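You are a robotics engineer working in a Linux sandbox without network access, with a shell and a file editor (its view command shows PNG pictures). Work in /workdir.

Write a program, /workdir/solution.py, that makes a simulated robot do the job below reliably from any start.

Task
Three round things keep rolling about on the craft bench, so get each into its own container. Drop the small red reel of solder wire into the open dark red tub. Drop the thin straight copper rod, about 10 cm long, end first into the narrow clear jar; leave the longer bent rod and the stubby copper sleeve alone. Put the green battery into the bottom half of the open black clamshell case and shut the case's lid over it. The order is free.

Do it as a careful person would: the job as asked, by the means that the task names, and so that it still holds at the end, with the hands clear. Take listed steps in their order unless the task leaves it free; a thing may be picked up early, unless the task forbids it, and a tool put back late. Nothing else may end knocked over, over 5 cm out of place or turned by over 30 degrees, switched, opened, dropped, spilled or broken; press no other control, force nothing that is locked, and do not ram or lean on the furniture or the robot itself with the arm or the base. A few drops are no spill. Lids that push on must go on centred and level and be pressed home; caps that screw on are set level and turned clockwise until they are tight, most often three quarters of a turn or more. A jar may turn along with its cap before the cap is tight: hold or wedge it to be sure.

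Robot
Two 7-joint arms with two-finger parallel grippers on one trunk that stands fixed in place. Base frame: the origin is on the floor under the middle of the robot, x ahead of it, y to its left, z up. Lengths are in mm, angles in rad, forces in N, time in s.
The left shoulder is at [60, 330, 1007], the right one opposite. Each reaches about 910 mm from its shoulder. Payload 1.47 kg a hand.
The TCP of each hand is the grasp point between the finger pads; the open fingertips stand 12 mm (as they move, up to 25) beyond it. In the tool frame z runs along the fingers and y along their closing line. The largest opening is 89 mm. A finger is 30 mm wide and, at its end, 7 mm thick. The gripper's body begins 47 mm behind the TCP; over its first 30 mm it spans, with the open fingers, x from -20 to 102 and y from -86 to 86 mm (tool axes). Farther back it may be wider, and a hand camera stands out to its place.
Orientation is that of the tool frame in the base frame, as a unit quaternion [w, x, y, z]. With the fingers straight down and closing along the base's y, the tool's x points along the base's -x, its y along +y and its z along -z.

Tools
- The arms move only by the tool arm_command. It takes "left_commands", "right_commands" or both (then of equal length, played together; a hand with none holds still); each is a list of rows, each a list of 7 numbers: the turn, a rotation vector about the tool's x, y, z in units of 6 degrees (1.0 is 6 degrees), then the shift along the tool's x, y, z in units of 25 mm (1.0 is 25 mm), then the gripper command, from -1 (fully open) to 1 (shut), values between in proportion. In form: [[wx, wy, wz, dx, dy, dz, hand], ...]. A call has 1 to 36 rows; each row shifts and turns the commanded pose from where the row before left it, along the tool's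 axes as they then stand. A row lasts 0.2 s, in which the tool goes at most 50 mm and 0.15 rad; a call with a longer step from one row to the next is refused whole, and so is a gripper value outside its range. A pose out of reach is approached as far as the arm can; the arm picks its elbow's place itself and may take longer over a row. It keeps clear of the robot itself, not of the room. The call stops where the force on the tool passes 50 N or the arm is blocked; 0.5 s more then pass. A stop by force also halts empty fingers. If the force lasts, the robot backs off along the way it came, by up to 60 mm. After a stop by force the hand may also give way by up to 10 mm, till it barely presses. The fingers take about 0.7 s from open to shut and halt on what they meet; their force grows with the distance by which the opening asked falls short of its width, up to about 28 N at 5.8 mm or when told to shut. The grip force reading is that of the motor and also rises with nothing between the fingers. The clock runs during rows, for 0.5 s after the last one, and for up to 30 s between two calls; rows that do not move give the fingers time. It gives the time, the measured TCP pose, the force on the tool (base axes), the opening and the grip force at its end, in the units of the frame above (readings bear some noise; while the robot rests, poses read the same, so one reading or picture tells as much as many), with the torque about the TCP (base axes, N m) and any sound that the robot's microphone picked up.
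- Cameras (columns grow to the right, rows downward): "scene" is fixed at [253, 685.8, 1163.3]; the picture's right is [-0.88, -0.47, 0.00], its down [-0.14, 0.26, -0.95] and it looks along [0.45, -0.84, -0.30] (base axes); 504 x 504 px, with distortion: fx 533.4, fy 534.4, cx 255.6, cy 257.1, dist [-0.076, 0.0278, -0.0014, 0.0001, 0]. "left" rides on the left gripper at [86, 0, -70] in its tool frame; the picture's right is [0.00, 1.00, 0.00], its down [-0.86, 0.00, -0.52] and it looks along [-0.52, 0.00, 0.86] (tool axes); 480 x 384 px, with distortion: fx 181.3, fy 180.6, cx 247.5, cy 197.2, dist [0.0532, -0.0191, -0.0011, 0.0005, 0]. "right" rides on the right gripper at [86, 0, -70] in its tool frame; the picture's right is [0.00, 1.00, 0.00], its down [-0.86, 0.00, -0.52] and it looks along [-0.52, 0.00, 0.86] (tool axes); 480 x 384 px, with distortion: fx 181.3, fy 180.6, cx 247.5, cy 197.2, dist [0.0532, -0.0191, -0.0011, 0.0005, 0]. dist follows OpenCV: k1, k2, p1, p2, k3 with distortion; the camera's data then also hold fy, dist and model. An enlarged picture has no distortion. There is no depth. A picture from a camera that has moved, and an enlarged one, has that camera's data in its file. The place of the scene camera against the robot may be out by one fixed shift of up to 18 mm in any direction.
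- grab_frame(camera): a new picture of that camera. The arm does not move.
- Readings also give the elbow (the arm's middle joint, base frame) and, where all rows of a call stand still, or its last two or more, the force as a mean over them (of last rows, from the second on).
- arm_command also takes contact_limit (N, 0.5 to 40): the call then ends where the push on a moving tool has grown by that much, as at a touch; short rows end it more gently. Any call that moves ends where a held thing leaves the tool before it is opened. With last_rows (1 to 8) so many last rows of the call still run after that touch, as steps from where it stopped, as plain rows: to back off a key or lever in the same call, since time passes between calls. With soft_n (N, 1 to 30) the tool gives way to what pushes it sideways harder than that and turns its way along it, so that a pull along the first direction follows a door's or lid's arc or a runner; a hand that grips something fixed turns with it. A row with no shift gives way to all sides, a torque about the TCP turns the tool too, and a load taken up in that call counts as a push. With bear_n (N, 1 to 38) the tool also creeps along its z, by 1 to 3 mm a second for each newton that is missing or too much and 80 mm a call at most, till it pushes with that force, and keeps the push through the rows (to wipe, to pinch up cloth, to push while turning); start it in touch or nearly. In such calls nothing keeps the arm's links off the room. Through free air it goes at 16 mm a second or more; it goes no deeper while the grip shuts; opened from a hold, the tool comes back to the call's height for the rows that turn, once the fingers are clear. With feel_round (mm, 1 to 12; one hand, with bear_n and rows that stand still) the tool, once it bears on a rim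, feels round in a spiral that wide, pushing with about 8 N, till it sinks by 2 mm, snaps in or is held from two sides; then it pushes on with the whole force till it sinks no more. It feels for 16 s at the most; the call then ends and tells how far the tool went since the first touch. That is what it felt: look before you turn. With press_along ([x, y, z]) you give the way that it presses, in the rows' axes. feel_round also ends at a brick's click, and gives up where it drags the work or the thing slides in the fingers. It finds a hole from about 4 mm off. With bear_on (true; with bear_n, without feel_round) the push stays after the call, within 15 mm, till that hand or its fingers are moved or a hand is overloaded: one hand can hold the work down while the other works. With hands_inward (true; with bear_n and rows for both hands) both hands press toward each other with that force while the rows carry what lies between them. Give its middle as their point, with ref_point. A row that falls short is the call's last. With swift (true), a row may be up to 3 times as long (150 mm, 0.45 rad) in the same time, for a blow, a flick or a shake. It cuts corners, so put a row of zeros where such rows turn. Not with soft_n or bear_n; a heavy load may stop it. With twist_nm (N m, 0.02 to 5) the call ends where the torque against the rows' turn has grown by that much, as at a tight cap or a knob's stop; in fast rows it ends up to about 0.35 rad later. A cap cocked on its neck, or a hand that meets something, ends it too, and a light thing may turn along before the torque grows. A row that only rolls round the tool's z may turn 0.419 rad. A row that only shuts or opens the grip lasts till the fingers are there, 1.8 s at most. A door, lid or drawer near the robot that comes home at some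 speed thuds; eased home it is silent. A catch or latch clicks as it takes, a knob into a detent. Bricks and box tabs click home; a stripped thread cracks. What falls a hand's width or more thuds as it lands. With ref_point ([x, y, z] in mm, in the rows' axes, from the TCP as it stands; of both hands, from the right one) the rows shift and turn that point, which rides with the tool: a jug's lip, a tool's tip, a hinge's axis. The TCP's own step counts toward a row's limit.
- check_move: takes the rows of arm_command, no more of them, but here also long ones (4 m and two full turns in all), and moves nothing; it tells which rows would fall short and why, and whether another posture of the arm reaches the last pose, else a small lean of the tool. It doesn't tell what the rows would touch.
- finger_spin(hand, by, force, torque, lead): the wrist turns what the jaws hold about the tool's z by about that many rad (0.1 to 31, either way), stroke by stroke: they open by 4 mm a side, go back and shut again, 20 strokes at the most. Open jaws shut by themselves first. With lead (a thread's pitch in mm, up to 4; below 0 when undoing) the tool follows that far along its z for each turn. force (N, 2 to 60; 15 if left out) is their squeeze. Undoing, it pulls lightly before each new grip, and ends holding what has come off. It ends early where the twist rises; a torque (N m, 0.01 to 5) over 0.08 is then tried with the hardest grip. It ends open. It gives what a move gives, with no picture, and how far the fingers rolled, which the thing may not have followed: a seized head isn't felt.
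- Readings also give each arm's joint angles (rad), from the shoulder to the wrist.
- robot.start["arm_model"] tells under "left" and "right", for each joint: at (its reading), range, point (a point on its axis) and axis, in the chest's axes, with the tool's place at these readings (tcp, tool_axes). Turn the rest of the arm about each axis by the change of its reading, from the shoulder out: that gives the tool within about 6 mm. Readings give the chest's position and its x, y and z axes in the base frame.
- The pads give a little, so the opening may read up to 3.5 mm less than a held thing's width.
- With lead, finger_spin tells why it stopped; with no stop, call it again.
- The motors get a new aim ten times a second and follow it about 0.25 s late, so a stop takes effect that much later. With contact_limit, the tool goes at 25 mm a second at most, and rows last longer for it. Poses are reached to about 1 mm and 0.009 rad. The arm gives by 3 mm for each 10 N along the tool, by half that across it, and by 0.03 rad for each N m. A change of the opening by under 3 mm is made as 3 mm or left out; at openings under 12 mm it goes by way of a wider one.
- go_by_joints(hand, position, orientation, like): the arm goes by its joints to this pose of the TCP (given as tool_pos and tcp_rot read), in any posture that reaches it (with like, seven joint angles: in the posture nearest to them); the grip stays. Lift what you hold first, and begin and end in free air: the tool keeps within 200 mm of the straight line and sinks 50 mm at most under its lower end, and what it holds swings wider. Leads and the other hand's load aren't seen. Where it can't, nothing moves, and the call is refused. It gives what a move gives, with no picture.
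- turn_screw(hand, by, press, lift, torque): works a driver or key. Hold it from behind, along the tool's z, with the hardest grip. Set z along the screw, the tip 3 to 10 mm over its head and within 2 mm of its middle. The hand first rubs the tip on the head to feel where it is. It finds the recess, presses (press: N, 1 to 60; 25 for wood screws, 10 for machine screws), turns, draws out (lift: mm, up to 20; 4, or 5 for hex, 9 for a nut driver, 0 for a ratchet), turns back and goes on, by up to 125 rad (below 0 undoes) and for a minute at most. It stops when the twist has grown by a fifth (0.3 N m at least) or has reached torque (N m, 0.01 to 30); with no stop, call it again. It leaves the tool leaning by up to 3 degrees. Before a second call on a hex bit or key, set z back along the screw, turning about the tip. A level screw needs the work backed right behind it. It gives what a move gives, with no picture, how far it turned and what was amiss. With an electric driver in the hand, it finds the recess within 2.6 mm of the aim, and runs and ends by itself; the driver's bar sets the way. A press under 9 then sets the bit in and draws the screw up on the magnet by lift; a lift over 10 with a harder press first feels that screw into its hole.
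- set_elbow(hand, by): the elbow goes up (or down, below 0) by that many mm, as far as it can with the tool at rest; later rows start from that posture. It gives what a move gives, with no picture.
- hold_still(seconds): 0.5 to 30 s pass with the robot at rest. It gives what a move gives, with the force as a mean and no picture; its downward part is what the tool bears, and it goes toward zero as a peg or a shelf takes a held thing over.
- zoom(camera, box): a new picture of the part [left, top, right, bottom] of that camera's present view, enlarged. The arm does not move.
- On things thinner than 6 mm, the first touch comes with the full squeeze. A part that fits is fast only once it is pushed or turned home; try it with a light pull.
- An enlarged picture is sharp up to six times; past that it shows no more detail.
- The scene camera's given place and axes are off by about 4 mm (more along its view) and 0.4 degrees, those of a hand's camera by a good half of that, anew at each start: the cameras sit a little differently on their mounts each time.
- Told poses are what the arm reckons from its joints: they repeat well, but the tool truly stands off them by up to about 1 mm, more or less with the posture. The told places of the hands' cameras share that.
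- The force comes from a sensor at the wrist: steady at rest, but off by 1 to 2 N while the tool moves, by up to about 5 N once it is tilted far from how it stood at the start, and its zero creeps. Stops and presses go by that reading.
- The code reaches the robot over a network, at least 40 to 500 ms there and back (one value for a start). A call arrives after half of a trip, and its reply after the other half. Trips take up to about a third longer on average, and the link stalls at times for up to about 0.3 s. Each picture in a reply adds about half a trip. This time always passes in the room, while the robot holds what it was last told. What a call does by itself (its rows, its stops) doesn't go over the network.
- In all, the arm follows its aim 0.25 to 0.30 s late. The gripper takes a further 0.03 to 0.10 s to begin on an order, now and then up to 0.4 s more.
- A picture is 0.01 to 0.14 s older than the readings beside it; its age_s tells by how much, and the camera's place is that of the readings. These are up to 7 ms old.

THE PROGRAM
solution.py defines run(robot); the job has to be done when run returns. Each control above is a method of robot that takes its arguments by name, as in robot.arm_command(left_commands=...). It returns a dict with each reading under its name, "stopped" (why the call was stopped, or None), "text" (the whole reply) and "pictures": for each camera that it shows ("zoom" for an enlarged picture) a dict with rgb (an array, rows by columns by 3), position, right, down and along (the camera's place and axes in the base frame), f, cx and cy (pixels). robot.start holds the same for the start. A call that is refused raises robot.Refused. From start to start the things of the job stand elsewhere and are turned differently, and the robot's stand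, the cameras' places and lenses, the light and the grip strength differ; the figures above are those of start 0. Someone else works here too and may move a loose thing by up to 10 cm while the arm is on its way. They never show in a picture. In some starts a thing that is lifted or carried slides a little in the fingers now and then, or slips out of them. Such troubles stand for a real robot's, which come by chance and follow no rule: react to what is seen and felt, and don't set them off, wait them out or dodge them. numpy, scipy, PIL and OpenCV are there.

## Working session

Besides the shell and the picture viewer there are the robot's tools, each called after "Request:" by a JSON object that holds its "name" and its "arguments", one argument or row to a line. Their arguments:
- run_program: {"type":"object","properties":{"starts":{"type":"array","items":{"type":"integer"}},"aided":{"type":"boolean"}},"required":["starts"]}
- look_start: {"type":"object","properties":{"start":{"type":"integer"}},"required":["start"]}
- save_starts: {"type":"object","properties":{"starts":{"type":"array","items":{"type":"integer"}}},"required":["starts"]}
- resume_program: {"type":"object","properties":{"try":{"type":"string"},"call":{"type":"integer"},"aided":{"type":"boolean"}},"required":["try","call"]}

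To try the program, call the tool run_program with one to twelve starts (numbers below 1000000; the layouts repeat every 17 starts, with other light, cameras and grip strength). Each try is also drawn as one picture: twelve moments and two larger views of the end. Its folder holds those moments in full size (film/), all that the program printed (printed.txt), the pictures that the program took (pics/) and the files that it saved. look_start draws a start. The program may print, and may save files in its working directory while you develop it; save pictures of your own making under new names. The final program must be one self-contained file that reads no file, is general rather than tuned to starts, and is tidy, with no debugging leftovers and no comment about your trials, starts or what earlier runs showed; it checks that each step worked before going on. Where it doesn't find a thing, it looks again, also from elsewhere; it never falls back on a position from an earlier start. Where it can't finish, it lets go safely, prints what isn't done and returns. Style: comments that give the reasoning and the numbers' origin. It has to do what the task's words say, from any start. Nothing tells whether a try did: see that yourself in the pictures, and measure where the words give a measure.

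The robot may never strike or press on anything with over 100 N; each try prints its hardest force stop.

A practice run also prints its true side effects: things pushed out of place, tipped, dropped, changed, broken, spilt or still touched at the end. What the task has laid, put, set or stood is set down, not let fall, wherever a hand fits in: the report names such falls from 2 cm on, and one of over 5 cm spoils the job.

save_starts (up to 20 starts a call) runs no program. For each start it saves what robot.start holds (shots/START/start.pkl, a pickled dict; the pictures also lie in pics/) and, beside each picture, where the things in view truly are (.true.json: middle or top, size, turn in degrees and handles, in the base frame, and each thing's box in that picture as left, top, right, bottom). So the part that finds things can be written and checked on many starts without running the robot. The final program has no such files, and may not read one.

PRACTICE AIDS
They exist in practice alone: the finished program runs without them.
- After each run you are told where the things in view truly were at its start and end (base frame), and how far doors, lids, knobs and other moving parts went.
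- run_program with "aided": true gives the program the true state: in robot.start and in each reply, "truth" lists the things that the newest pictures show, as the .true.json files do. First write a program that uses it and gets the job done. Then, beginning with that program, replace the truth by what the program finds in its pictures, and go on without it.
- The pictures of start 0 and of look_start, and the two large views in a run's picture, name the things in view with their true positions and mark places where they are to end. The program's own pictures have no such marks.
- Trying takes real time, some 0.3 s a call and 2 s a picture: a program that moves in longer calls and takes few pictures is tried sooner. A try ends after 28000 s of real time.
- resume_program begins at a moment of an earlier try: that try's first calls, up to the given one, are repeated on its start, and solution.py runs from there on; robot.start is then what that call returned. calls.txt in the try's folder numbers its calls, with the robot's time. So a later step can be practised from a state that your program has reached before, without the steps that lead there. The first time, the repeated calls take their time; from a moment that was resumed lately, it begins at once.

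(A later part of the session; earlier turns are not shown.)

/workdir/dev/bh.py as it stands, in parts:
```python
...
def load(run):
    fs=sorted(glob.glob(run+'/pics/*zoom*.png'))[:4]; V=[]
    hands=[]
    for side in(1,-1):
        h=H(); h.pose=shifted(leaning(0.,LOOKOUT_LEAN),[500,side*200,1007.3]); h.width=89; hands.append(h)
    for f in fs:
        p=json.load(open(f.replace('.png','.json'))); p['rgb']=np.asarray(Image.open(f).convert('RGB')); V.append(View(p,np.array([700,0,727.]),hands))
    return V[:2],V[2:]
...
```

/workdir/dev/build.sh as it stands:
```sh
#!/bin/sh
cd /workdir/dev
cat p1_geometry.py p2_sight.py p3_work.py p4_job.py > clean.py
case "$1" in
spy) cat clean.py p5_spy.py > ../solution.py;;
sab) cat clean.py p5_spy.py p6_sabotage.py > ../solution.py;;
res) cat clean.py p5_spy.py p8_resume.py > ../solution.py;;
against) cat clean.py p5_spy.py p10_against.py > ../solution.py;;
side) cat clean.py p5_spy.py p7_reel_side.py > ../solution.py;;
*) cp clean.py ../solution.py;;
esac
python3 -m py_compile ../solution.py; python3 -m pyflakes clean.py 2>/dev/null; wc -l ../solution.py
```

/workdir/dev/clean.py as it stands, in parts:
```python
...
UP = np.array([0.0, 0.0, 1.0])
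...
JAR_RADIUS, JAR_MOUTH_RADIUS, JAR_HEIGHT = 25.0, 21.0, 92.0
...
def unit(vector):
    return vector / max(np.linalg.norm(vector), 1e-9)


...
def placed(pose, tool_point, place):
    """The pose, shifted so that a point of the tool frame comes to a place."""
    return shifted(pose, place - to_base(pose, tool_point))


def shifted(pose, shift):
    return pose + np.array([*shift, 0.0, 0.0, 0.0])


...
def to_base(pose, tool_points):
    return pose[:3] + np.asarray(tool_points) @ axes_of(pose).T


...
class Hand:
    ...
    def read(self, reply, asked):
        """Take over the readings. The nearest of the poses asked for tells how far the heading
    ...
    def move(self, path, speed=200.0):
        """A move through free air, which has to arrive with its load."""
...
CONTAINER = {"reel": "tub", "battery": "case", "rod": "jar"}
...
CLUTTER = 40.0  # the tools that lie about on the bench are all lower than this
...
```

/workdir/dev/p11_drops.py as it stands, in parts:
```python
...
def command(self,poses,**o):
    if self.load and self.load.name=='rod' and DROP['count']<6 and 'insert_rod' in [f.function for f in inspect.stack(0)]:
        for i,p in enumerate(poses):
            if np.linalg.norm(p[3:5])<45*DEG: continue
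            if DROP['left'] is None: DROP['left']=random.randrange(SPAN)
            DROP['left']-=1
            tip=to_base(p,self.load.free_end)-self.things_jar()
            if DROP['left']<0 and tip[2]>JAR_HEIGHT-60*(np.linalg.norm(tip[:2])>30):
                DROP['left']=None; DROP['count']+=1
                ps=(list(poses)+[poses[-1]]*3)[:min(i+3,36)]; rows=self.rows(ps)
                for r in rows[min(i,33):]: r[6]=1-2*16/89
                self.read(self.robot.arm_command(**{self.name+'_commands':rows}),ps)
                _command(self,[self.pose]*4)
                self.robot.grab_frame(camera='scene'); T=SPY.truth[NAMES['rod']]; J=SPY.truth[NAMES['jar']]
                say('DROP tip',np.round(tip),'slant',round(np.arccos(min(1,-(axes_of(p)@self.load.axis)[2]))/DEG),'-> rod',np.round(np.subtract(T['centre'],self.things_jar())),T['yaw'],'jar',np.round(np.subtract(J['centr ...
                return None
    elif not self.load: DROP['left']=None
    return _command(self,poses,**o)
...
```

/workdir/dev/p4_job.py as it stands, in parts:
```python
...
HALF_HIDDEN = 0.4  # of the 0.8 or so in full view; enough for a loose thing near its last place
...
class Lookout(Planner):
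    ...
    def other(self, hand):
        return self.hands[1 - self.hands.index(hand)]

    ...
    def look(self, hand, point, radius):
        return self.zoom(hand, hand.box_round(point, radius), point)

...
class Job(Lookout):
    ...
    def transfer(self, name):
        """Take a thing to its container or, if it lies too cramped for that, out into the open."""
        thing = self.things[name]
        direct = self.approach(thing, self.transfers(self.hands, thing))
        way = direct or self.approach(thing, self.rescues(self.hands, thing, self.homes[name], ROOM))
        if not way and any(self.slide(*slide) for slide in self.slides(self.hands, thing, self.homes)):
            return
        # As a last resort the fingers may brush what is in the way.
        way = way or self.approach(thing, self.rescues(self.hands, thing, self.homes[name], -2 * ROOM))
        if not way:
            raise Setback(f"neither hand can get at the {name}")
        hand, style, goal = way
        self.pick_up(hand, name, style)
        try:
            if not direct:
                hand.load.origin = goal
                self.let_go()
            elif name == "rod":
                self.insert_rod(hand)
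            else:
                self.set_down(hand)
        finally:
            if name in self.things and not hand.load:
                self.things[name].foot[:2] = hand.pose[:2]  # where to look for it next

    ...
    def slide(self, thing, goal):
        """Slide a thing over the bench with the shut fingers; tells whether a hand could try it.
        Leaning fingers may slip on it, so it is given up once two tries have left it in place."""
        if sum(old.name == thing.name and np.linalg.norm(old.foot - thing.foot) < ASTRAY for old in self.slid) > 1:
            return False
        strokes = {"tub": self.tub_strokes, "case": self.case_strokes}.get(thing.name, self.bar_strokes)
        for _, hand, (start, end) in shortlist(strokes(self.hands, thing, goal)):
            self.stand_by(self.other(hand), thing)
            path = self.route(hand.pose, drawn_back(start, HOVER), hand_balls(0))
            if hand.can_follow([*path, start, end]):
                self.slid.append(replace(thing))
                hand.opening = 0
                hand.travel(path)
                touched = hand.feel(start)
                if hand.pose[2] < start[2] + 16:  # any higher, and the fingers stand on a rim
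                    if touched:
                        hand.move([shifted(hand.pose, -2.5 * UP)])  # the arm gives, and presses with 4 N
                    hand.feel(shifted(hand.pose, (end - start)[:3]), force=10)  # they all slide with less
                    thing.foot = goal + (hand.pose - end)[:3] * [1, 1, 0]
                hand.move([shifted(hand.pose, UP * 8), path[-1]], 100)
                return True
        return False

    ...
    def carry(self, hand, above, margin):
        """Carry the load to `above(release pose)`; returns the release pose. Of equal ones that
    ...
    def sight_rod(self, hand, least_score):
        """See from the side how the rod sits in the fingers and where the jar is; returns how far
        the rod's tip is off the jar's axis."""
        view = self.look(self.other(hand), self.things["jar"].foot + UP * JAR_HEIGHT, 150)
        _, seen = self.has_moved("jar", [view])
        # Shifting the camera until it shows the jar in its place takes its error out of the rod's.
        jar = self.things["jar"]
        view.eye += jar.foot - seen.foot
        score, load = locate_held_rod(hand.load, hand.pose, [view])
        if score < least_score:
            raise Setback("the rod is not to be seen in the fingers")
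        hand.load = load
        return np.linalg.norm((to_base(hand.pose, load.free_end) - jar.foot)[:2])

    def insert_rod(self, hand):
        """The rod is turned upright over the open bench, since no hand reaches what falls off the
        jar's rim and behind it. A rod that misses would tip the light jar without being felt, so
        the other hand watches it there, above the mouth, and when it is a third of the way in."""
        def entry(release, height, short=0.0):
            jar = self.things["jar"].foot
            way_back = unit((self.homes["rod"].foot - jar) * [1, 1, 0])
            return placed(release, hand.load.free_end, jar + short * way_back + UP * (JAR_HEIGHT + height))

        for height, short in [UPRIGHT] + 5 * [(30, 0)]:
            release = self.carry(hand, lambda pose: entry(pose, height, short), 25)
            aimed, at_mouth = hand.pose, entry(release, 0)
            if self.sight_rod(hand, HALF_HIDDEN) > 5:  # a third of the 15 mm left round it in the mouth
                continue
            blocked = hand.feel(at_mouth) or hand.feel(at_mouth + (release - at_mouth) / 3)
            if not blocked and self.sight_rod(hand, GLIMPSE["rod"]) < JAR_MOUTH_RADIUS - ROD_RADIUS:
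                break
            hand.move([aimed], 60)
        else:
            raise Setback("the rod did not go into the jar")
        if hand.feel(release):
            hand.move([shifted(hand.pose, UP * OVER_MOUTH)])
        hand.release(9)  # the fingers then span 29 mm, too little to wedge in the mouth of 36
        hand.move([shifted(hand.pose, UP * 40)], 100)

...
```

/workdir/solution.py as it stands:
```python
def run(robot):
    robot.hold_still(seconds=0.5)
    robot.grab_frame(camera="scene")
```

```bash
cd /workdir/dev && cp p4_job_v5.py p4_job.py && python - <<'E'
s=open('p4_job.py').read()
def rep(a,b):
    global s
    assert s.count(a)==1,a
    s=s.replace(a,b)
rep('''            elif name == "rod":
                self.insert_rod(hand)
''','''            elif name == "rod":
                self.upend_rod(hand)
                self.insert_rod(hand)
''')
rep('''                hand.move([shifted(hand.pose, UP * 8), path[-1]], 100)
''','''                # Fingers that rose straight off the case would lift its lid by the lip.
                away = UP * 8 if thing.name in CONTAINER else unit((start - end)[:3]) * 15
                hand.move([shifted(hand.pose, away), path[-1]], 100)
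''')
rep('''        view = self.look(self.other(hand), self.things["jar"].foot + UP * JAR_HEIGHT, 150)
''','''        mouth, tip = self.things["jar"].foot + UP * JAR_HEIGHT, to_base(hand.pose, hand.load.free_end)
        view = self.look(self.other(hand), (mouth + tip) / 2, 150)
''')
rep('''    def insert_rod(self, hand):
''','''    def upend_rod(self, hand):
        """Turn the rod end down low over the open bench, more than its own length short of the
        jar: what falls near the glass may push it, or land behind it and out of reach. A tenth of
        the turn is left for later, since a rod that fell quite upright could stay standing."""
        jar = self.things["jar"].foot
        place = jar + 140 * unit((self.homes["rod"].foot - jar) * [1, 1, 0]) + UP * (CLUTTER + 15)
        self.carry(hand, lambda pose: placed(0.9 * pose + 0.1 * hand.pose, hand.load.free_end, place), 25)
        self.sight_rod(hand, HALF_HIDDEN)

    def insert_rod(self, hand):
''')
open('p4_job.py','w').write(s)
s=open('p11_drops.py').read()
s=s.replace("'insert_rod' in [f.function for f in inspect.stack(0)]","{'insert_rod','upend_rod'} & {f.function for f in inspect.stack(0)}")
open('p11_drops.py','w').write(s)
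E
./build.sh && (cat clean.py p5_spy.py p11_drops.py; echo "SPAN=32") > ../solution.py && python -m py_compile ../solution.py; awk 'length>120' clean.py
```

```text
1441 ../solution.py
```

Request:
{"name": "run_program", "arguments": {
  "starts": [313,314,315,316,317,318,319,320],
  "aided": true
}}

```text
start 313: the program ran to its end; ended at 357 s after 206 calls; force stops 0; side effects: none; picture: runs/049_start313/film.png
truly, at the start (base frame, mm): solder wire reel middle [609.0, -95.0, 739.0], turned 180.0 degrees; dark red tub middle [740.0, 100.0, 767.0], turned 180.0 degrees; rechargeable battery middle [610.0, 40.0, 732.0], turned 180.0 degrees; shell case top [746.0, -186.0, 727.0], turned -162.0 degrees; short copper rod middle [680.0, -35.0, 728.0], turned 180.0 degrees; clear parts jar middle [800.0, -30.0, 771.0], turned 180.0 degrees; clamshell case lid middle [770.0, -264.0, 809.0], turned to 95.0 degrees (shut 0.0, open 95.0); copper sleeve middle [630.0, -340.0, 729.0], turned 180.0 degrees
truly, at the end (base frame, mm): solder wire reel middle [742.0, 100.0, 743.0], turned -166.0 degrees; dark red tub middle [738.0, 100.0, 767.0], turned -178.0 degrees; rechargeable battery middle [745.0, -186.0, 734.0], turned -127.0 degrees; short copper rod middle [806.0, -30.0, 778.0], turned -9.0 degrees; clear parts jar middle [800.0, -30.0, 771.0], turned -180.0 degrees; clamshell case lid middle [746.0, -185.0, 779.0], turned to -0.0 degrees (shut 0.0, open 95.0); copper sleeve middle [630.0, -340.0, 729.0], turned 180.0 degrees; black clamshell case middle [746.0, -186.0, 739.0], turned -162.0 degrees; grey bench mat middle [802.0, 203.0, 724.0], turned 180.0 degrees; pliers middle [698.0, -453.0, 731.0], turned -175.0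 degrees; bent copper rod middle [839.0, 243.0, 727.0], turned 176.0 degrees
truly, parts that move: clamshell case lid turns from 0 (shut) to 95 (open) degrees: 95 at the start, -0 to 95 on the way, -0 at the end
Starting over: the fingers missed the battery
   STOPPED 161 stopped in row 22 (right hand): the held thing left the tool; the commanded pose is now the measured one
Starting over: the rod slipped out of the fingers
Starting over: the rod slipped out of the fingers

start 314: the program ran to its end; ended at 438 s after 234 calls; force stops 0; side effects: none; picture: runs/049_start314/film.png
truly, at the start (base frame, mm): solder wire reel middle [609.0, -45.0, 739.0], turned 180.0 degrees; dark red tub middle [740.0, 150.0, 767.0], turned 180.0 degrees; rechargeable battery middle [610.0, 90.0, 732.0], turned 180.0 degrees; shell case top [746.0, -136.0, 727.0], turned -162.0 degrees; short copper rod middle [680.0, 15.0, 728.0], turned 180.0 degrees; clear parts jar middle [800.0, 20.0, 771.0], turned 180.0 degrees; clamshell case lid middle [770.0, -214.0, 809.0], turned to 95.0 degrees (shut 0.0, open 95.0); copper sleeve middle [630.0, -290.0, 729.0], turned 180.0 degrees
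truly, at the end (base frame, mm): solder wire reel middle [717.0, 161.0, 743.0], turned -130.0 degrees; dark red tub middle [724.0, 159.0, 767.0], turned -178.0 degrees; rechargeable battery middle [742.0, -135.0, 734.0], turned -124.0 degrees; shell case top [746.0, -136.0, 727.0], turned -162.0 degrees; short copper rod middle [811.0, 35.0, 779.0], turned 99.0 degrees; clear parts jar middle [812.0, 23.0, 771.0], turned 173.0 degrees; clamshell case lid middle [746.0, -135.0, 779.0], turned to -0.0 degrees (shut 0.0, open 95.0); copper sleeve middle [630.0, -290.0, 729.0], turned 180.0 degrees; black clamshell case middle [746.0, -136.0, 739.0], turned -162.0 degrees; pliers middle [698.0, -403.0, 731.0], turned -175.0 degrees; grey bench mat middle [802.0, 253.0, 724.0], turned 180.0 degrees; cross screwdriver middle [670.0, -500.0, 738.0], turned -176.0 degrees; bent copper rod middle [839.0, 293.0, 727.0], turned 176.0 degrees
truly, parts that move: clamshell case lid turns from 0 (shut) to 95 (open) degrees: 95 at the start, -0 to 95 on the way, -0 at the end
Starting over: the rod slipped out of the fingers
Starting over: the rod slipped out of the fingers
Starting over: the rod slipped out of the fingers

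start 315: the program ran to its end; ended at 436 s after 230 calls; force stops 0; side effects: none; picture: runs/049_start315/film.png
truly, at the start (base frame, mm): solder wire reel middle [659.0, -95.0, 739.0], turned 180.0 degrees; dark red tub middle [790.0, 100.0, 767.0], turned 180.0 degrees; rechargeable battery middle [660.0, 40.0, 732.0], turned 180.0 degrees; shell case top [796.0, -186.0, 727.0], turned -162.0 degrees; short copper rod middle [730.0, -35.0, 728.0], turned 180.0 degrees; clear parts jar middle [850.0, -30.0, 771.0], turned 180.0 degrees; clamshell case lid middle [820.0, -264.0, 809.0], turned to 95.0 degrees (shut 0.0, open 95.0); copper sleeve middle [680.0, -340.0, 729.0], turned 180.0 degrees
truly, at the end (base frame, mm): solder wire reel middle [820.0, 112.0, 743.0], turned -160.0 degrees; dark red tub middle [809.0, 119.0, 767.0], turned -178.0 degrees; rechargeable battery middle [791.0, -189.0, 734.0], turned -129.0 degrees; short copper rod middle [850.0, -30.0, 779.0], turned 10.0 degrees; clear parts jar middle [850.0, -30.0, 771.0], turned 180.0 degrees; clamshell case lid middle [796.0, -185.0, 779.0], turned to -0.0 degrees (shut 0.0, open 95.0); copper sleeve middle [680.0, -340.0, 729.0], turned 180.0 degrees; black clamshell case middle [796.0, -186.0, 739.0], turned -162.0 degrees; grey bench mat middle [852.0, 203.0, 724.0], turned 180.0 degrees; pliers middle [748.0, -453.0, 731.0], turned -175.0 degrees
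truly, parts that move: clamshell case lid turns from 0 (shut) to 95 (open) degrees: 95 at the start, -0 to 95 on the way, -0 at the end
Starting over: the rod slipped out of the fingers
   STOPPED 185 stopped in row 3 (left hand): the held thing left the tool; the commanded pose is now the measured one
Starting over: the rod slipped out of the fingers
Starting over: the rod slipped out of the fingers

start 316: the program ran to its end; ended at 247 s after 154 calls; force stops 0; side effects: none; picture: runs/049_start316/film.png
truly, at the start (base frame, mm): solder wire reel middle [609.0, -45.0, 739.0], turned 180.0 degrees; dark red tub middle [740.0, 150.0, 767.0], turned 180.0 degrees; rechargeable battery middle [610.0, 90.0, 732.0], turned 180.0 degrees; shell case top [746.0, -136.0, 727.0], turned -162.0 degrees; short copper rod middle [680.0, 15.0, 728.0], turned 180.0 degrees; clear parts jar middle [800.0, 20.0, 771.0], turned 180.0 degrees; clamshell case lid middle [770.0, -214.0, 809.0], turned to 95.0 degrees (shut 0.0, open 95.0)
truly, at the end (base frame, mm): solder wire reel middle [737.0, 151.0, 743.0], turned -163.0 degrees; dark red tub middle [740.0, 150.0, 767.0], turned -180.0 degrees; rechargeable battery middle [741.0, -136.0, 734.0], turned -125.0 degrees; short copper rod middle [793.0, 15.0, 779.0], turned 31.0 degrees; clear parts jar middle [800.0, 20.0, 771.0], turned 180.0 degrees; clamshell case lid middle [746.0, -135.0, 779.0], turned to -0.0 degrees (shut 0.0, open 95.0); copper sleeve middle [630.0, -290.0, 729.0], turned 180.0 degrees; black clamshell case middle [746.0, -136.0, 739.0], turned -162.0 degrees; pliers middle [698.0, -403.0, 731.0], turned -175.0 degrees; grey bench mat middle [802.0, 253.0,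 724.0], turned 180.0 degrees; cross screwdriver middle [670.0, -500.0, 738.0], turned -176.0 degrees; bent copper rod middle [839.0, 293.0, 727.0], turned 176.0 degrees
truly, parts that move: clamshell case lid turns from 0 (shut) to 95 (open) degrees: 95 at the start, -0 to 95 on the way, -0 at the end
   STOPPED 112 stopped in row 17 (left hand): the held thing left the tool; the commanded pose is now the measured one
Starting over: the rod slipped out of the fingers
Starting over: the rod slipped out of the fingers

start 317: the program ran to its end; ended at 758 s after 418 calls; force stops 0; side effects: none; picture: runs/049_start317/film.png
truly, at the start (base frame, mm): solder wire reel middle [609.0, -45.0, 739.0], turned 180.0 degrees; dark red tub middle [740.0, 150.0, 767.0], turned 180.0 degrees; rechargeable battery middle [610.0, 90.0, 732.0], turned 180.0 degrees; shell case top [746.0, -136.0, 727.0], turned -162.0 degrees; short copper rod middle [680.0, 15.0, 728.0], turned 180.0 degrees; clear parts jar middle [800.0, 20.0, 771.0], turned 180.0 degrees; clamshell case lid middle [770.0, -214.0, 809.0], turned to 95.0 degrees (shut 0.0, open 95.0); copper sleeve middle [630.0, -290.0, 729.0], turned 180.0 degrees
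truly, at the end (base frame, mm): solder wire reel middle [703.0, 167.0, 743.0], turned -123.0 degrees; dark red tub middle [711.0, 167.0, 767.0], turned -179.0 degrees; rechargeable battery middle [745.0, -155.0, 734.0], turned 156.0 degrees; short copper rod middle [781.0, 56.0, 731.0], turned 40.0 degrees; clear parts jar middle [812.0, 22.0, 771.0], turned 169.0 degrees; clamshell case lid middle [751.0, -156.0, 779.0], turned to -0.0 degrees (shut 0.0, open 95.0); copper sleeve middle [630.0, -290.0, 729.0], turned 180.0 degrees; black clamshell case middle [751.0, -156.0, 739.0], turned -163.0 degrees; pliers middle [698.0, -403.0, 731.0], turned -175.0 degrees; grey bench mat middle [802.0, 253.0, 724.0], turned 180.0 degrees; cross screwdriver middle [670.0, -500.0, 738.0], turned -176.0 degrees; bent copper rod middle [839.0, 293.0, 727.0], turned 176.0 degrees
truly, parts that move: clamshell case lid turns from 0 (shut) to 95 (open) degrees: 95 at the start, -0 to 95 on the way, -0 at the end
Starting over: the fingers missed the battery
Starting over: the rod slipped out of the fingers
Starting over: the rod slipped out of the fingers
Starting over: the rod slipped out of the fingers
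Starting over: the rod slipped out of the fingers
Not done: the rod is not in the jar.

start 318: the program ran to its end; ended at 505 s after 288 calls; force stops 0; side effects: none; picture: runs/049_start318/film.png
truly, at the start (base frame, mm): solder wire reel middle [609.0, 5.0, 739.0], turned 180.0 degrees; dark red tub middle [740.0, 200.0, 767.0], turned 180.0 degrees; rechargeable battery middle [610.0, 140.0, 732.0], turned 180.0 degrees; shell case top [746.0, -86.0, 727.0], turned -162.0 degrees; short copper rod middle [680.0, 65.0, 728.0], turned 180.0 degrees; clear parts jar middle [800.0, 70.0, 771.0], turned 180.0 degrees; clamshell case lid middle [771.0, -164.0, 809.0], turned to 95.0 degrees (shut 0.0, open 95.0)
truly, at the end (base frame, mm): solder wire reel middle [715.0, 221.0, 743.0], turned -176.0 degrees; dark red tub middle [711.0, 213.0, 767.0], turned 170.0 degrees; rechargeable battery middle [740.0, -77.0, 734.0], turned 109.0 degrees; short copper rod middle [799.0, 80.0, 779.0], turned -44.0 degrees; clear parts jar middle [804.0, 71.0, 771.0], turned 177.0 degrees; clamshell case lid middle [746.0, -85.0, 779.0], turned to -0.0 degrees (shut 0.0, open 95.0); copper sleeve middle [630.0, -240.0, 729.0], turned 180.0 degrees; pliers middle [698.0, -353.0, 731.0], turned -175.0 degrees; black clamshell case middle [746.0, -86.0, 739.0], turned -162.0 degrees; cross screwdriver middle [670.0, -450.0, 738.0], turned -176.0 degrees; grey bench mat middle [802.0, 303.0, 724.0], turned 180.0 degrees
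truly, parts that move: clamshell case lid turns from 0 (shut) to 95 (open) degrees: 95 at the start, -0 to 95 on the way, -0 at the end
Starting over: the fingers missed the battery
Starting over: the rod slipped out of the fingers
Starting over: the rod slipped out of the fingers
Starting over: the rod slipped out of the fingers
Starting over: the rod slipped out of the fingers

start 319: the program ran to its end; ended at 261 s after 159 calls; force stops 0; side effects: none; picture: runs/049_start319/film.png
truly, at the start (base frame, mm): solder wire reel middle [609.0, 55.0, 739.0], turned 180.0 degrees; dark red tub middle [740.0, 250.0, 767.0], turned 180.0 degrees; rechargeable battery middle [610.0, 190.0, 732.0], turned 180.0 degrees; shell case top [746.0, -36.0, 727.0], turned -162.0 degrees; short copper rod middle [680.0, 115.0, 728.0], turned 180.0 degrees; clear parts jar middle [800.0, 120.0, 771.0], turned 180.0 degrees; clamshell case lid middle [771.0, -114.0, 809.0], turned to 95.0 degrees (shut 0.0, open 95.0); copper sleeve middle [630.0, -190.0, 729.0], turned 180.0 degrees; pliers middle [698.0, -303.0, 731.0], turned -175.0 degrees
truly, at the end (base frame, mm): solder wire reel middle [733.0, 251.0, 743.0], turned -133.0 degrees; dark red tub middle [740.0, 250.0, 767.0], turned 180.0 degrees; rechargeable battery middle [742.0, -35.0, 734.0], turned 152.0 degrees; short copper rod middle [795.0, 118.0, 778.0], turned 11.0 degrees; clear parts jar middle [800.0, 120.0, 771.0], turned 180.0 degrees; clamshell case lid middle [746.0, -35.0, 779.0], turned to -0.0 degrees (shut 0.0, open 95.0); copper sleeve middle [630.0, -190.0, 729.0], turned 180.0 degrees; pliers middle [698.0, -303.0, 731.0], turned -175.0 degrees; cross screwdriver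 middle [670.0, -400.0, 738.0], turned -176.0 degrees; black clamshell case middle [746.0, -36.0, 739.0], turned -162.0 degrees; grey bench mat middle [802.0, 353.0, 724.0], turned 180.0 degrees
truly, parts that move: clamshell case lid turns from 0 (shut) to 95 (open) degrees: 95 at the start, -0 to 95 on the way, -0 at the end
Starting over: the rod slipped out of the fingers
Starting over: the rod slipped out of the fingers

start 320: the program ran to its end; ended at 409 s after 215 calls; force stops 0; side effects: none; picture: runs/049_start320/film.png
truly, at the start (base frame, mm): solder wire reel middle [659.0, 5.0, 739.0], turned 180.0 degrees; dark red tub middle [790.0, 200.0, 767.0], turned 180.0 degrees; rechargeable battery middle [660.0, 140.0, 732.0], turned 180.0 degrees; shell case top [796.0, -86.0, 727.0], turned -162.0 degrees; short copper rod middle [730.0, 65.0, 728.0], turned 180.0 degrees; clear parts jar middle [850.0, 70.0, 771.0], turned 180.0 degrees; clamshell case lid middle [821.0, -164.0, 809.0], turned to 95.0 degrees (shut 0.0, open 95.0)
truly, at the end (base frame, mm): solder wire reel middle [803.0, 199.0, 743.0], turned -160.0 degrees; dark red tub middle [792.0, 202.0, 767.0], turned -178.0 degrees; rechargeable battery middle [758.0, -93.0, 734.0], turned -120.0 degrees; short copper rod middle [848.0, 69.0, 779.0], turned 176.0 degrees; clear parts jar middle [850.0, 70.0, 771.0], turned 180.0 degrees; clamshell case lid middle [796.0, -85.0, 779.0], turned to -0.0 degrees (shut 0.0, open 95.0); copper sleeve middle [680.0, -240.0, 729.0], turned 180.0 degrees; pliers middle [748.0, -353.0, 731.0], turned -175.0 degrees; black clamshell case middle [796.0, -86.0, 739.0], turned -162.0 degrees; cross screwdriver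 middle [720.0, -450.0, 738.0], turned -176.0 degrees
truly, parts that move: clamshell case lid turns from 0 (shut) to 95 (open) degrees: 95 at the start, -0 to 95 on the way, -0 at the end
   STOPPED 56 stopped in row 1 (left hand): the held thing left the tool; the commanded pose is now the measured one
Starting over: the battery slipped out of the fingers
Starting over: the rod slipped out of the fingers
Starting over: the rod slipped out of the fingers
```

```bash
cd /workdir && cp dev/clean_v5.py solution.py; for s in 313 314 315 316 317 318 319 320; do echo == $s; grep -E "DROP|LOST|cannot carry|held .*" runs/049_start$s/notes.txt | sed -e 's/tip change.*//' | awk '/held/{printf "%s ",$3; next}{print}' | cut -c1-150; echo; done;  grep -E "SETBACK|approach|MOVED [^34]|feel s|feel p|DROP| rod " runs/049_start317/notes.txt | awk '$1>235' | cut -c1-140 | head -60
```

```text
== 313
0.95 0.81 192 DROP tip [-1. -0. 95.] slant 17 -> rod [ 5.  3. 53.] -9.0 jar [-1.  3. 46.] 0

== 314
0.95 117 DROP tip [-56.  -3. 124.] slant 8 -> rod [-16.  53.   3.] 66.0 jar [ 0. -1. 46.] 0
189 DROP tip [-140.  -10.   55.] slant 17 -> rod [-104.  -61.    4.] 124.0 jar [-0. -2. 47.] 0
0.94 0.90 221 DROP tip [-1.  0. 96.] slant 0 -> rod [-1. 10. 55.] 99.0 jar [-0. -2. 47.] 0

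== 315
0.90 117 DROP tip [-35.  -1. 117.] slant 4 -> rod [-81.  35.   4.] 134.0 jar [-1.  3. 47.] 0
0.96 0.91 217 DROP tip [  1.  -0. 104.] slant 1 -> rod [-2.  2. 55.] 10.0 jar [-2.  2. 47.] 0

== 316
0.93 142 DROP tip [  0.   0. 122.] slant 8 -> rod [-8. -4. 54.] 31.0 jar [-1.  1. 46.] 0

== 317
0.94 141 DROP tip [-42.  -2. 124.] slant 6 -> rod [-13.  44.   6.] 53.0 jar [-1.  0. 46.] 0
0.92 236 DROP tip [-54.  -1. 124.] slant 7 -> rod [-25. -31.   3.] 135.0 jar [-4.  3. 46.] 0
0.93 350 DROP tip [-13.  -1. 124.] slant 2 -> rod [-74.  37.   3.] 136.0 jar [-1. -0. 46.] 0
0.93 406 DROP tip [-72.  -4.  96.] slant 9 -> rod [-32.  34.   6.] 40.0 jar [-1. -0. 46.] 0

== 318
137 DROP tip [-149.  -32.   57.] slant 40 -> rod [-118.   39.    3.] 66.0 jar [ 1. -0. 46.] 0
0.89 167 DROP tip [-66.  -2. 109.] slant 7 -> rod [-31. -47.   3.] 132.0 jar [ 1.  0. 46.] 0
0.95 197 DROP tip [-56.  -2. 117.] slant 6 -> rod [-23.  43.   3.] 59.0 jar [ 0. -0. 46.] 0
0.88 0.66 276 DROP tip [  2.   0. 106.] slant 3 -> rod [-4.  7. 54.] -44.0 jar [ 1. -2. 46.] 0

== 319
0.97 117 DROP tip [-112.   -5.   67.] slant 14 -> rod [-56.  29.   3.] 37.0 jar [ 5. -1. 46.] 0
0.94 146 DROP tip [  0.   0. 124.] slant 0 -> rod [-1. -3. 53.] 11.0 jar [ 4. -1. 46.] 0

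== 320
138 DROP tip [-149.  -36.   59.] slant 45 -> rod [-101.   31.    3.] 48.0 jar [ 6.  1. 46.] 0
0.93 167 DROP tip [-107.   -2.   70.] slant 11 -> rod [-74. -45.   3.] 133.0 jar [ 6.  1. 46.] 0
0.96 0.86 0.76 

236 DROP tip [-54.  -1. 124.] slant 7 -> rod [-25. -31.   3.] 135.0 jar [-4.  3. 46.] 0
236 SETBACK the rod slipped out of the fingers
248  loc sightings rod lying 2 560 0.96 next 0.65 [ 3 -3] -46
248  loc sightings rod lying 2 560 0.90 next 0.60 [-1  2] -43
248  loc <genexpr> rod lying 2 12 0.96 next 0.00 [ 3 -3] -46
248  loc <genexpr> rod lying 2 12 0.90 next 0.49 [-1  4] -46
248  loc <genexpr> rod lying 2 12 0.96 next 0.58 [ 3 -3] -46
248  loc <genexpr> rod lying 2 12 0.90 next 0.00 [-1  2] -43
248  approach rod 0 None
248  approach rod 0 None
253  feel slide left True dz 12.5 tip 733.6 w 0.0 [  10.  -11. -136.]
255  feel slide left False dz -1.2 tip 730.4 w 0.0 [  10.  -11. -136.]
268  loc sightings rod lying 2 560 0.95 next 0.67 [ 3 -3] -45
268  loc sightings rod lying 2 560 0.91 next 0.59 [-1  3] -45
268  loc <genexpr> rod lying 2 12 0.95 next 0.00 [ 3 -3] -45
268  loc <genexpr> rod lying 2 12 0.92 next 0.49 [-1  3] -45
268  loc <genexpr> rod lying 2 12 0.95 next 0.56 [ 3 -3] -45
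268  loc <genexpr> rod lying 2 12 0.91 next 0.00 [-1  3] -45
268  approach rod 0 None
268  approach rod 0 None
273  feel slide left True dz 9.3 tip 730.4 w 0.0 [  11.  -11. -135.]
275    MOVED clear parts jar [810.0, 21.0, 771.0] -> [807.0, 22.0, 771.0] 168.0 0
275  feel slide left False dz -3.4 tip 726.9 w 0.0 [  11.  -11. -135.]
288  loc sightings rod lying 2 560 0.96 next 0.66 [ 3 -3] -46
288  loc sightings rod lying 2 560 0.91 next 0.59 [-1  2] -43
288  loc <genexpr> rod lying 2 12 0.96 next 0.58 [ 3 -3] -46
288  loc <genexpr> rod lying 2 12 0.91 next 0.50 [-1  2] -43
288  loc <genexpr> rod lying 2 12 0.96 next 0.58 [ 3 -3] -46
288  loc <genexpr> rod lying 2 12 0.91 next 0.00 [-1  2] -43
288  approach rod 0 None
288  approach rod 0 None
293  feel slide left False dz 0.0 tip 743.1 w 0.0 [ 21. -26. -34.]
294    MOVED rechargeable battery [739.0, -135.0, 734.0] -> [745.0, -155.0, 734.0] 156.0 99
294    MOVED black clamshell case [746.0, -136.0, 739.0] -> [751.0, -156.0, 739.0] -163.0 0
294  feel slide left False dz 3.7 tip 746.8 w 0.0 [ 21. -26. -34.]
307  loc sightings rod lying 2 560 0.96 next 0.64 [ 3 -3] -45
307  loc sightings rod lying 2 560 0.91 next 0.61 [-1  3] -45
307  loc <genexpr> rod lying 2 12 0.96 next 0.00 [ 3 -3] -45
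307  loc <genexpr> rod lying 2 12 0.91 next 0.58 [-1  3] -45
307  loc <genexpr> rod lying 2 12 0.96 next 0.58 [ 3 -3] -46
307  loc <genexpr> rod lying 2 12 0.91 next 0.00 [-2  2] -45
307  approach rod 0 None
307  approach rod 0 None
311  approach rod 61 ('left', [0, 30, 4], 13, -43)
312  loc has_moved rod lying 1 9 0.94 next 0.00 [ 2 -2] -46
312  loc has_moved rod lying 1 130 0.94 next 0.57 [ 2 -2] -46
314    MOVED clear parts jar [807.0, 22.0, 771.0] -> [812.0, 22.0, 771.0] 169.0 0
314  feel pick_up left True dz 19.1 tip 725.3 w 18.9 [ 23. -19. -47.]
317 SETBACK None
333  loc sightings rod lying 2 560 0.96 next 0.65 [ 3 -3] -22
333  loc sightings rod lying 2 560 0.92 next 0.59 [-1  2] -23
333  loc <genexpr> rod lying 2 12 0.96 next 0.00 [ 3 -3] -22
333  loc <genexpr> rod lying 2 12 0.92 next 0.00 [-1  2] -23
333  loc <genexpr> rod lying 2 12 0.96 next 0.00 [ 3 -3] -22
333  loc <genexpr> rod lying 2 12 0.92 next 0.00 [-1  2] -23
337  approach rod 64 ('left', [0, 10, 0], 24, -37)
338  loc has_moved rod lying 1 9 0.88 next 0.00 [ 1 -1] -22
338  loc has_moved rod lying 1 130 0.88 next 0.60 [ 1 -1] -22
340  feel pick_up left True dz 19.3 tip 725.3 w 30.0 [  9.  -4. -23.]
348    MOVED short copper rod [683.0, 28.0, 829.0] -> [739.0, 59.0, 728.0] 136.0 159
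```

```bash
cd /workdir/dev && ./build.sh && cp clean.py clean_v6.py && diff clean_v5.py clean_v6.py; cmp clean_v6.py ../solution.py && echo same; awk 'length>120' ../solution.py
```

```text
1441 ../solution.py
1243a1244
>                 self.upend_rod(hand)
1285c1286,1288
<                 hand.move([shifted(hand.pose, UP * 8), path[-1]], 100)
---
>                 # Fingers that rose straight off the case would lift its lid by the lip.
>                 away = UP * 8 if thing.name in CONTAINER else unit((start - end)[:3]) * 15
>                 hand.move([shifted(hand.pose, away), path[-1]], 100)
1355c1358,1359
<         view = self.look(self.other(hand), self.things["jar"].foot + UP * JAR_HEIGHT, 150)
---
>         mouth, tip = self.things["jar"].foot + UP * JAR_HEIGHT, to_base(hand.pose, hand.load.free_end)
>         view = self.look(self.other(hand), (mouth + tip) / 2, 150)
1364a1369,1377
> 
>     def upend_rod(self, hand):
>         """Turn the rod end down low over the open bench, more than its own length short of the
>         jar: what falls near the glass may push it, or land behind it and out of reach. A tenth of
>         the turn is left for later, since a rod that fell quite upright could stay standing."""
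>         jar = self.things["jar"].foot
>         place = jar + 140 * unit((self.homes["rod"].foot - jar) * [1, 1, 0]) + UP * (CLUTTER + 15)
>         self.carry(hand, lambda pose: placed(0.9 * pose + 0.1 * hand.pose, hand.load.free_end, place), 25)
>         self.sight_rod(hand, HALF_HIDDEN)
same
```

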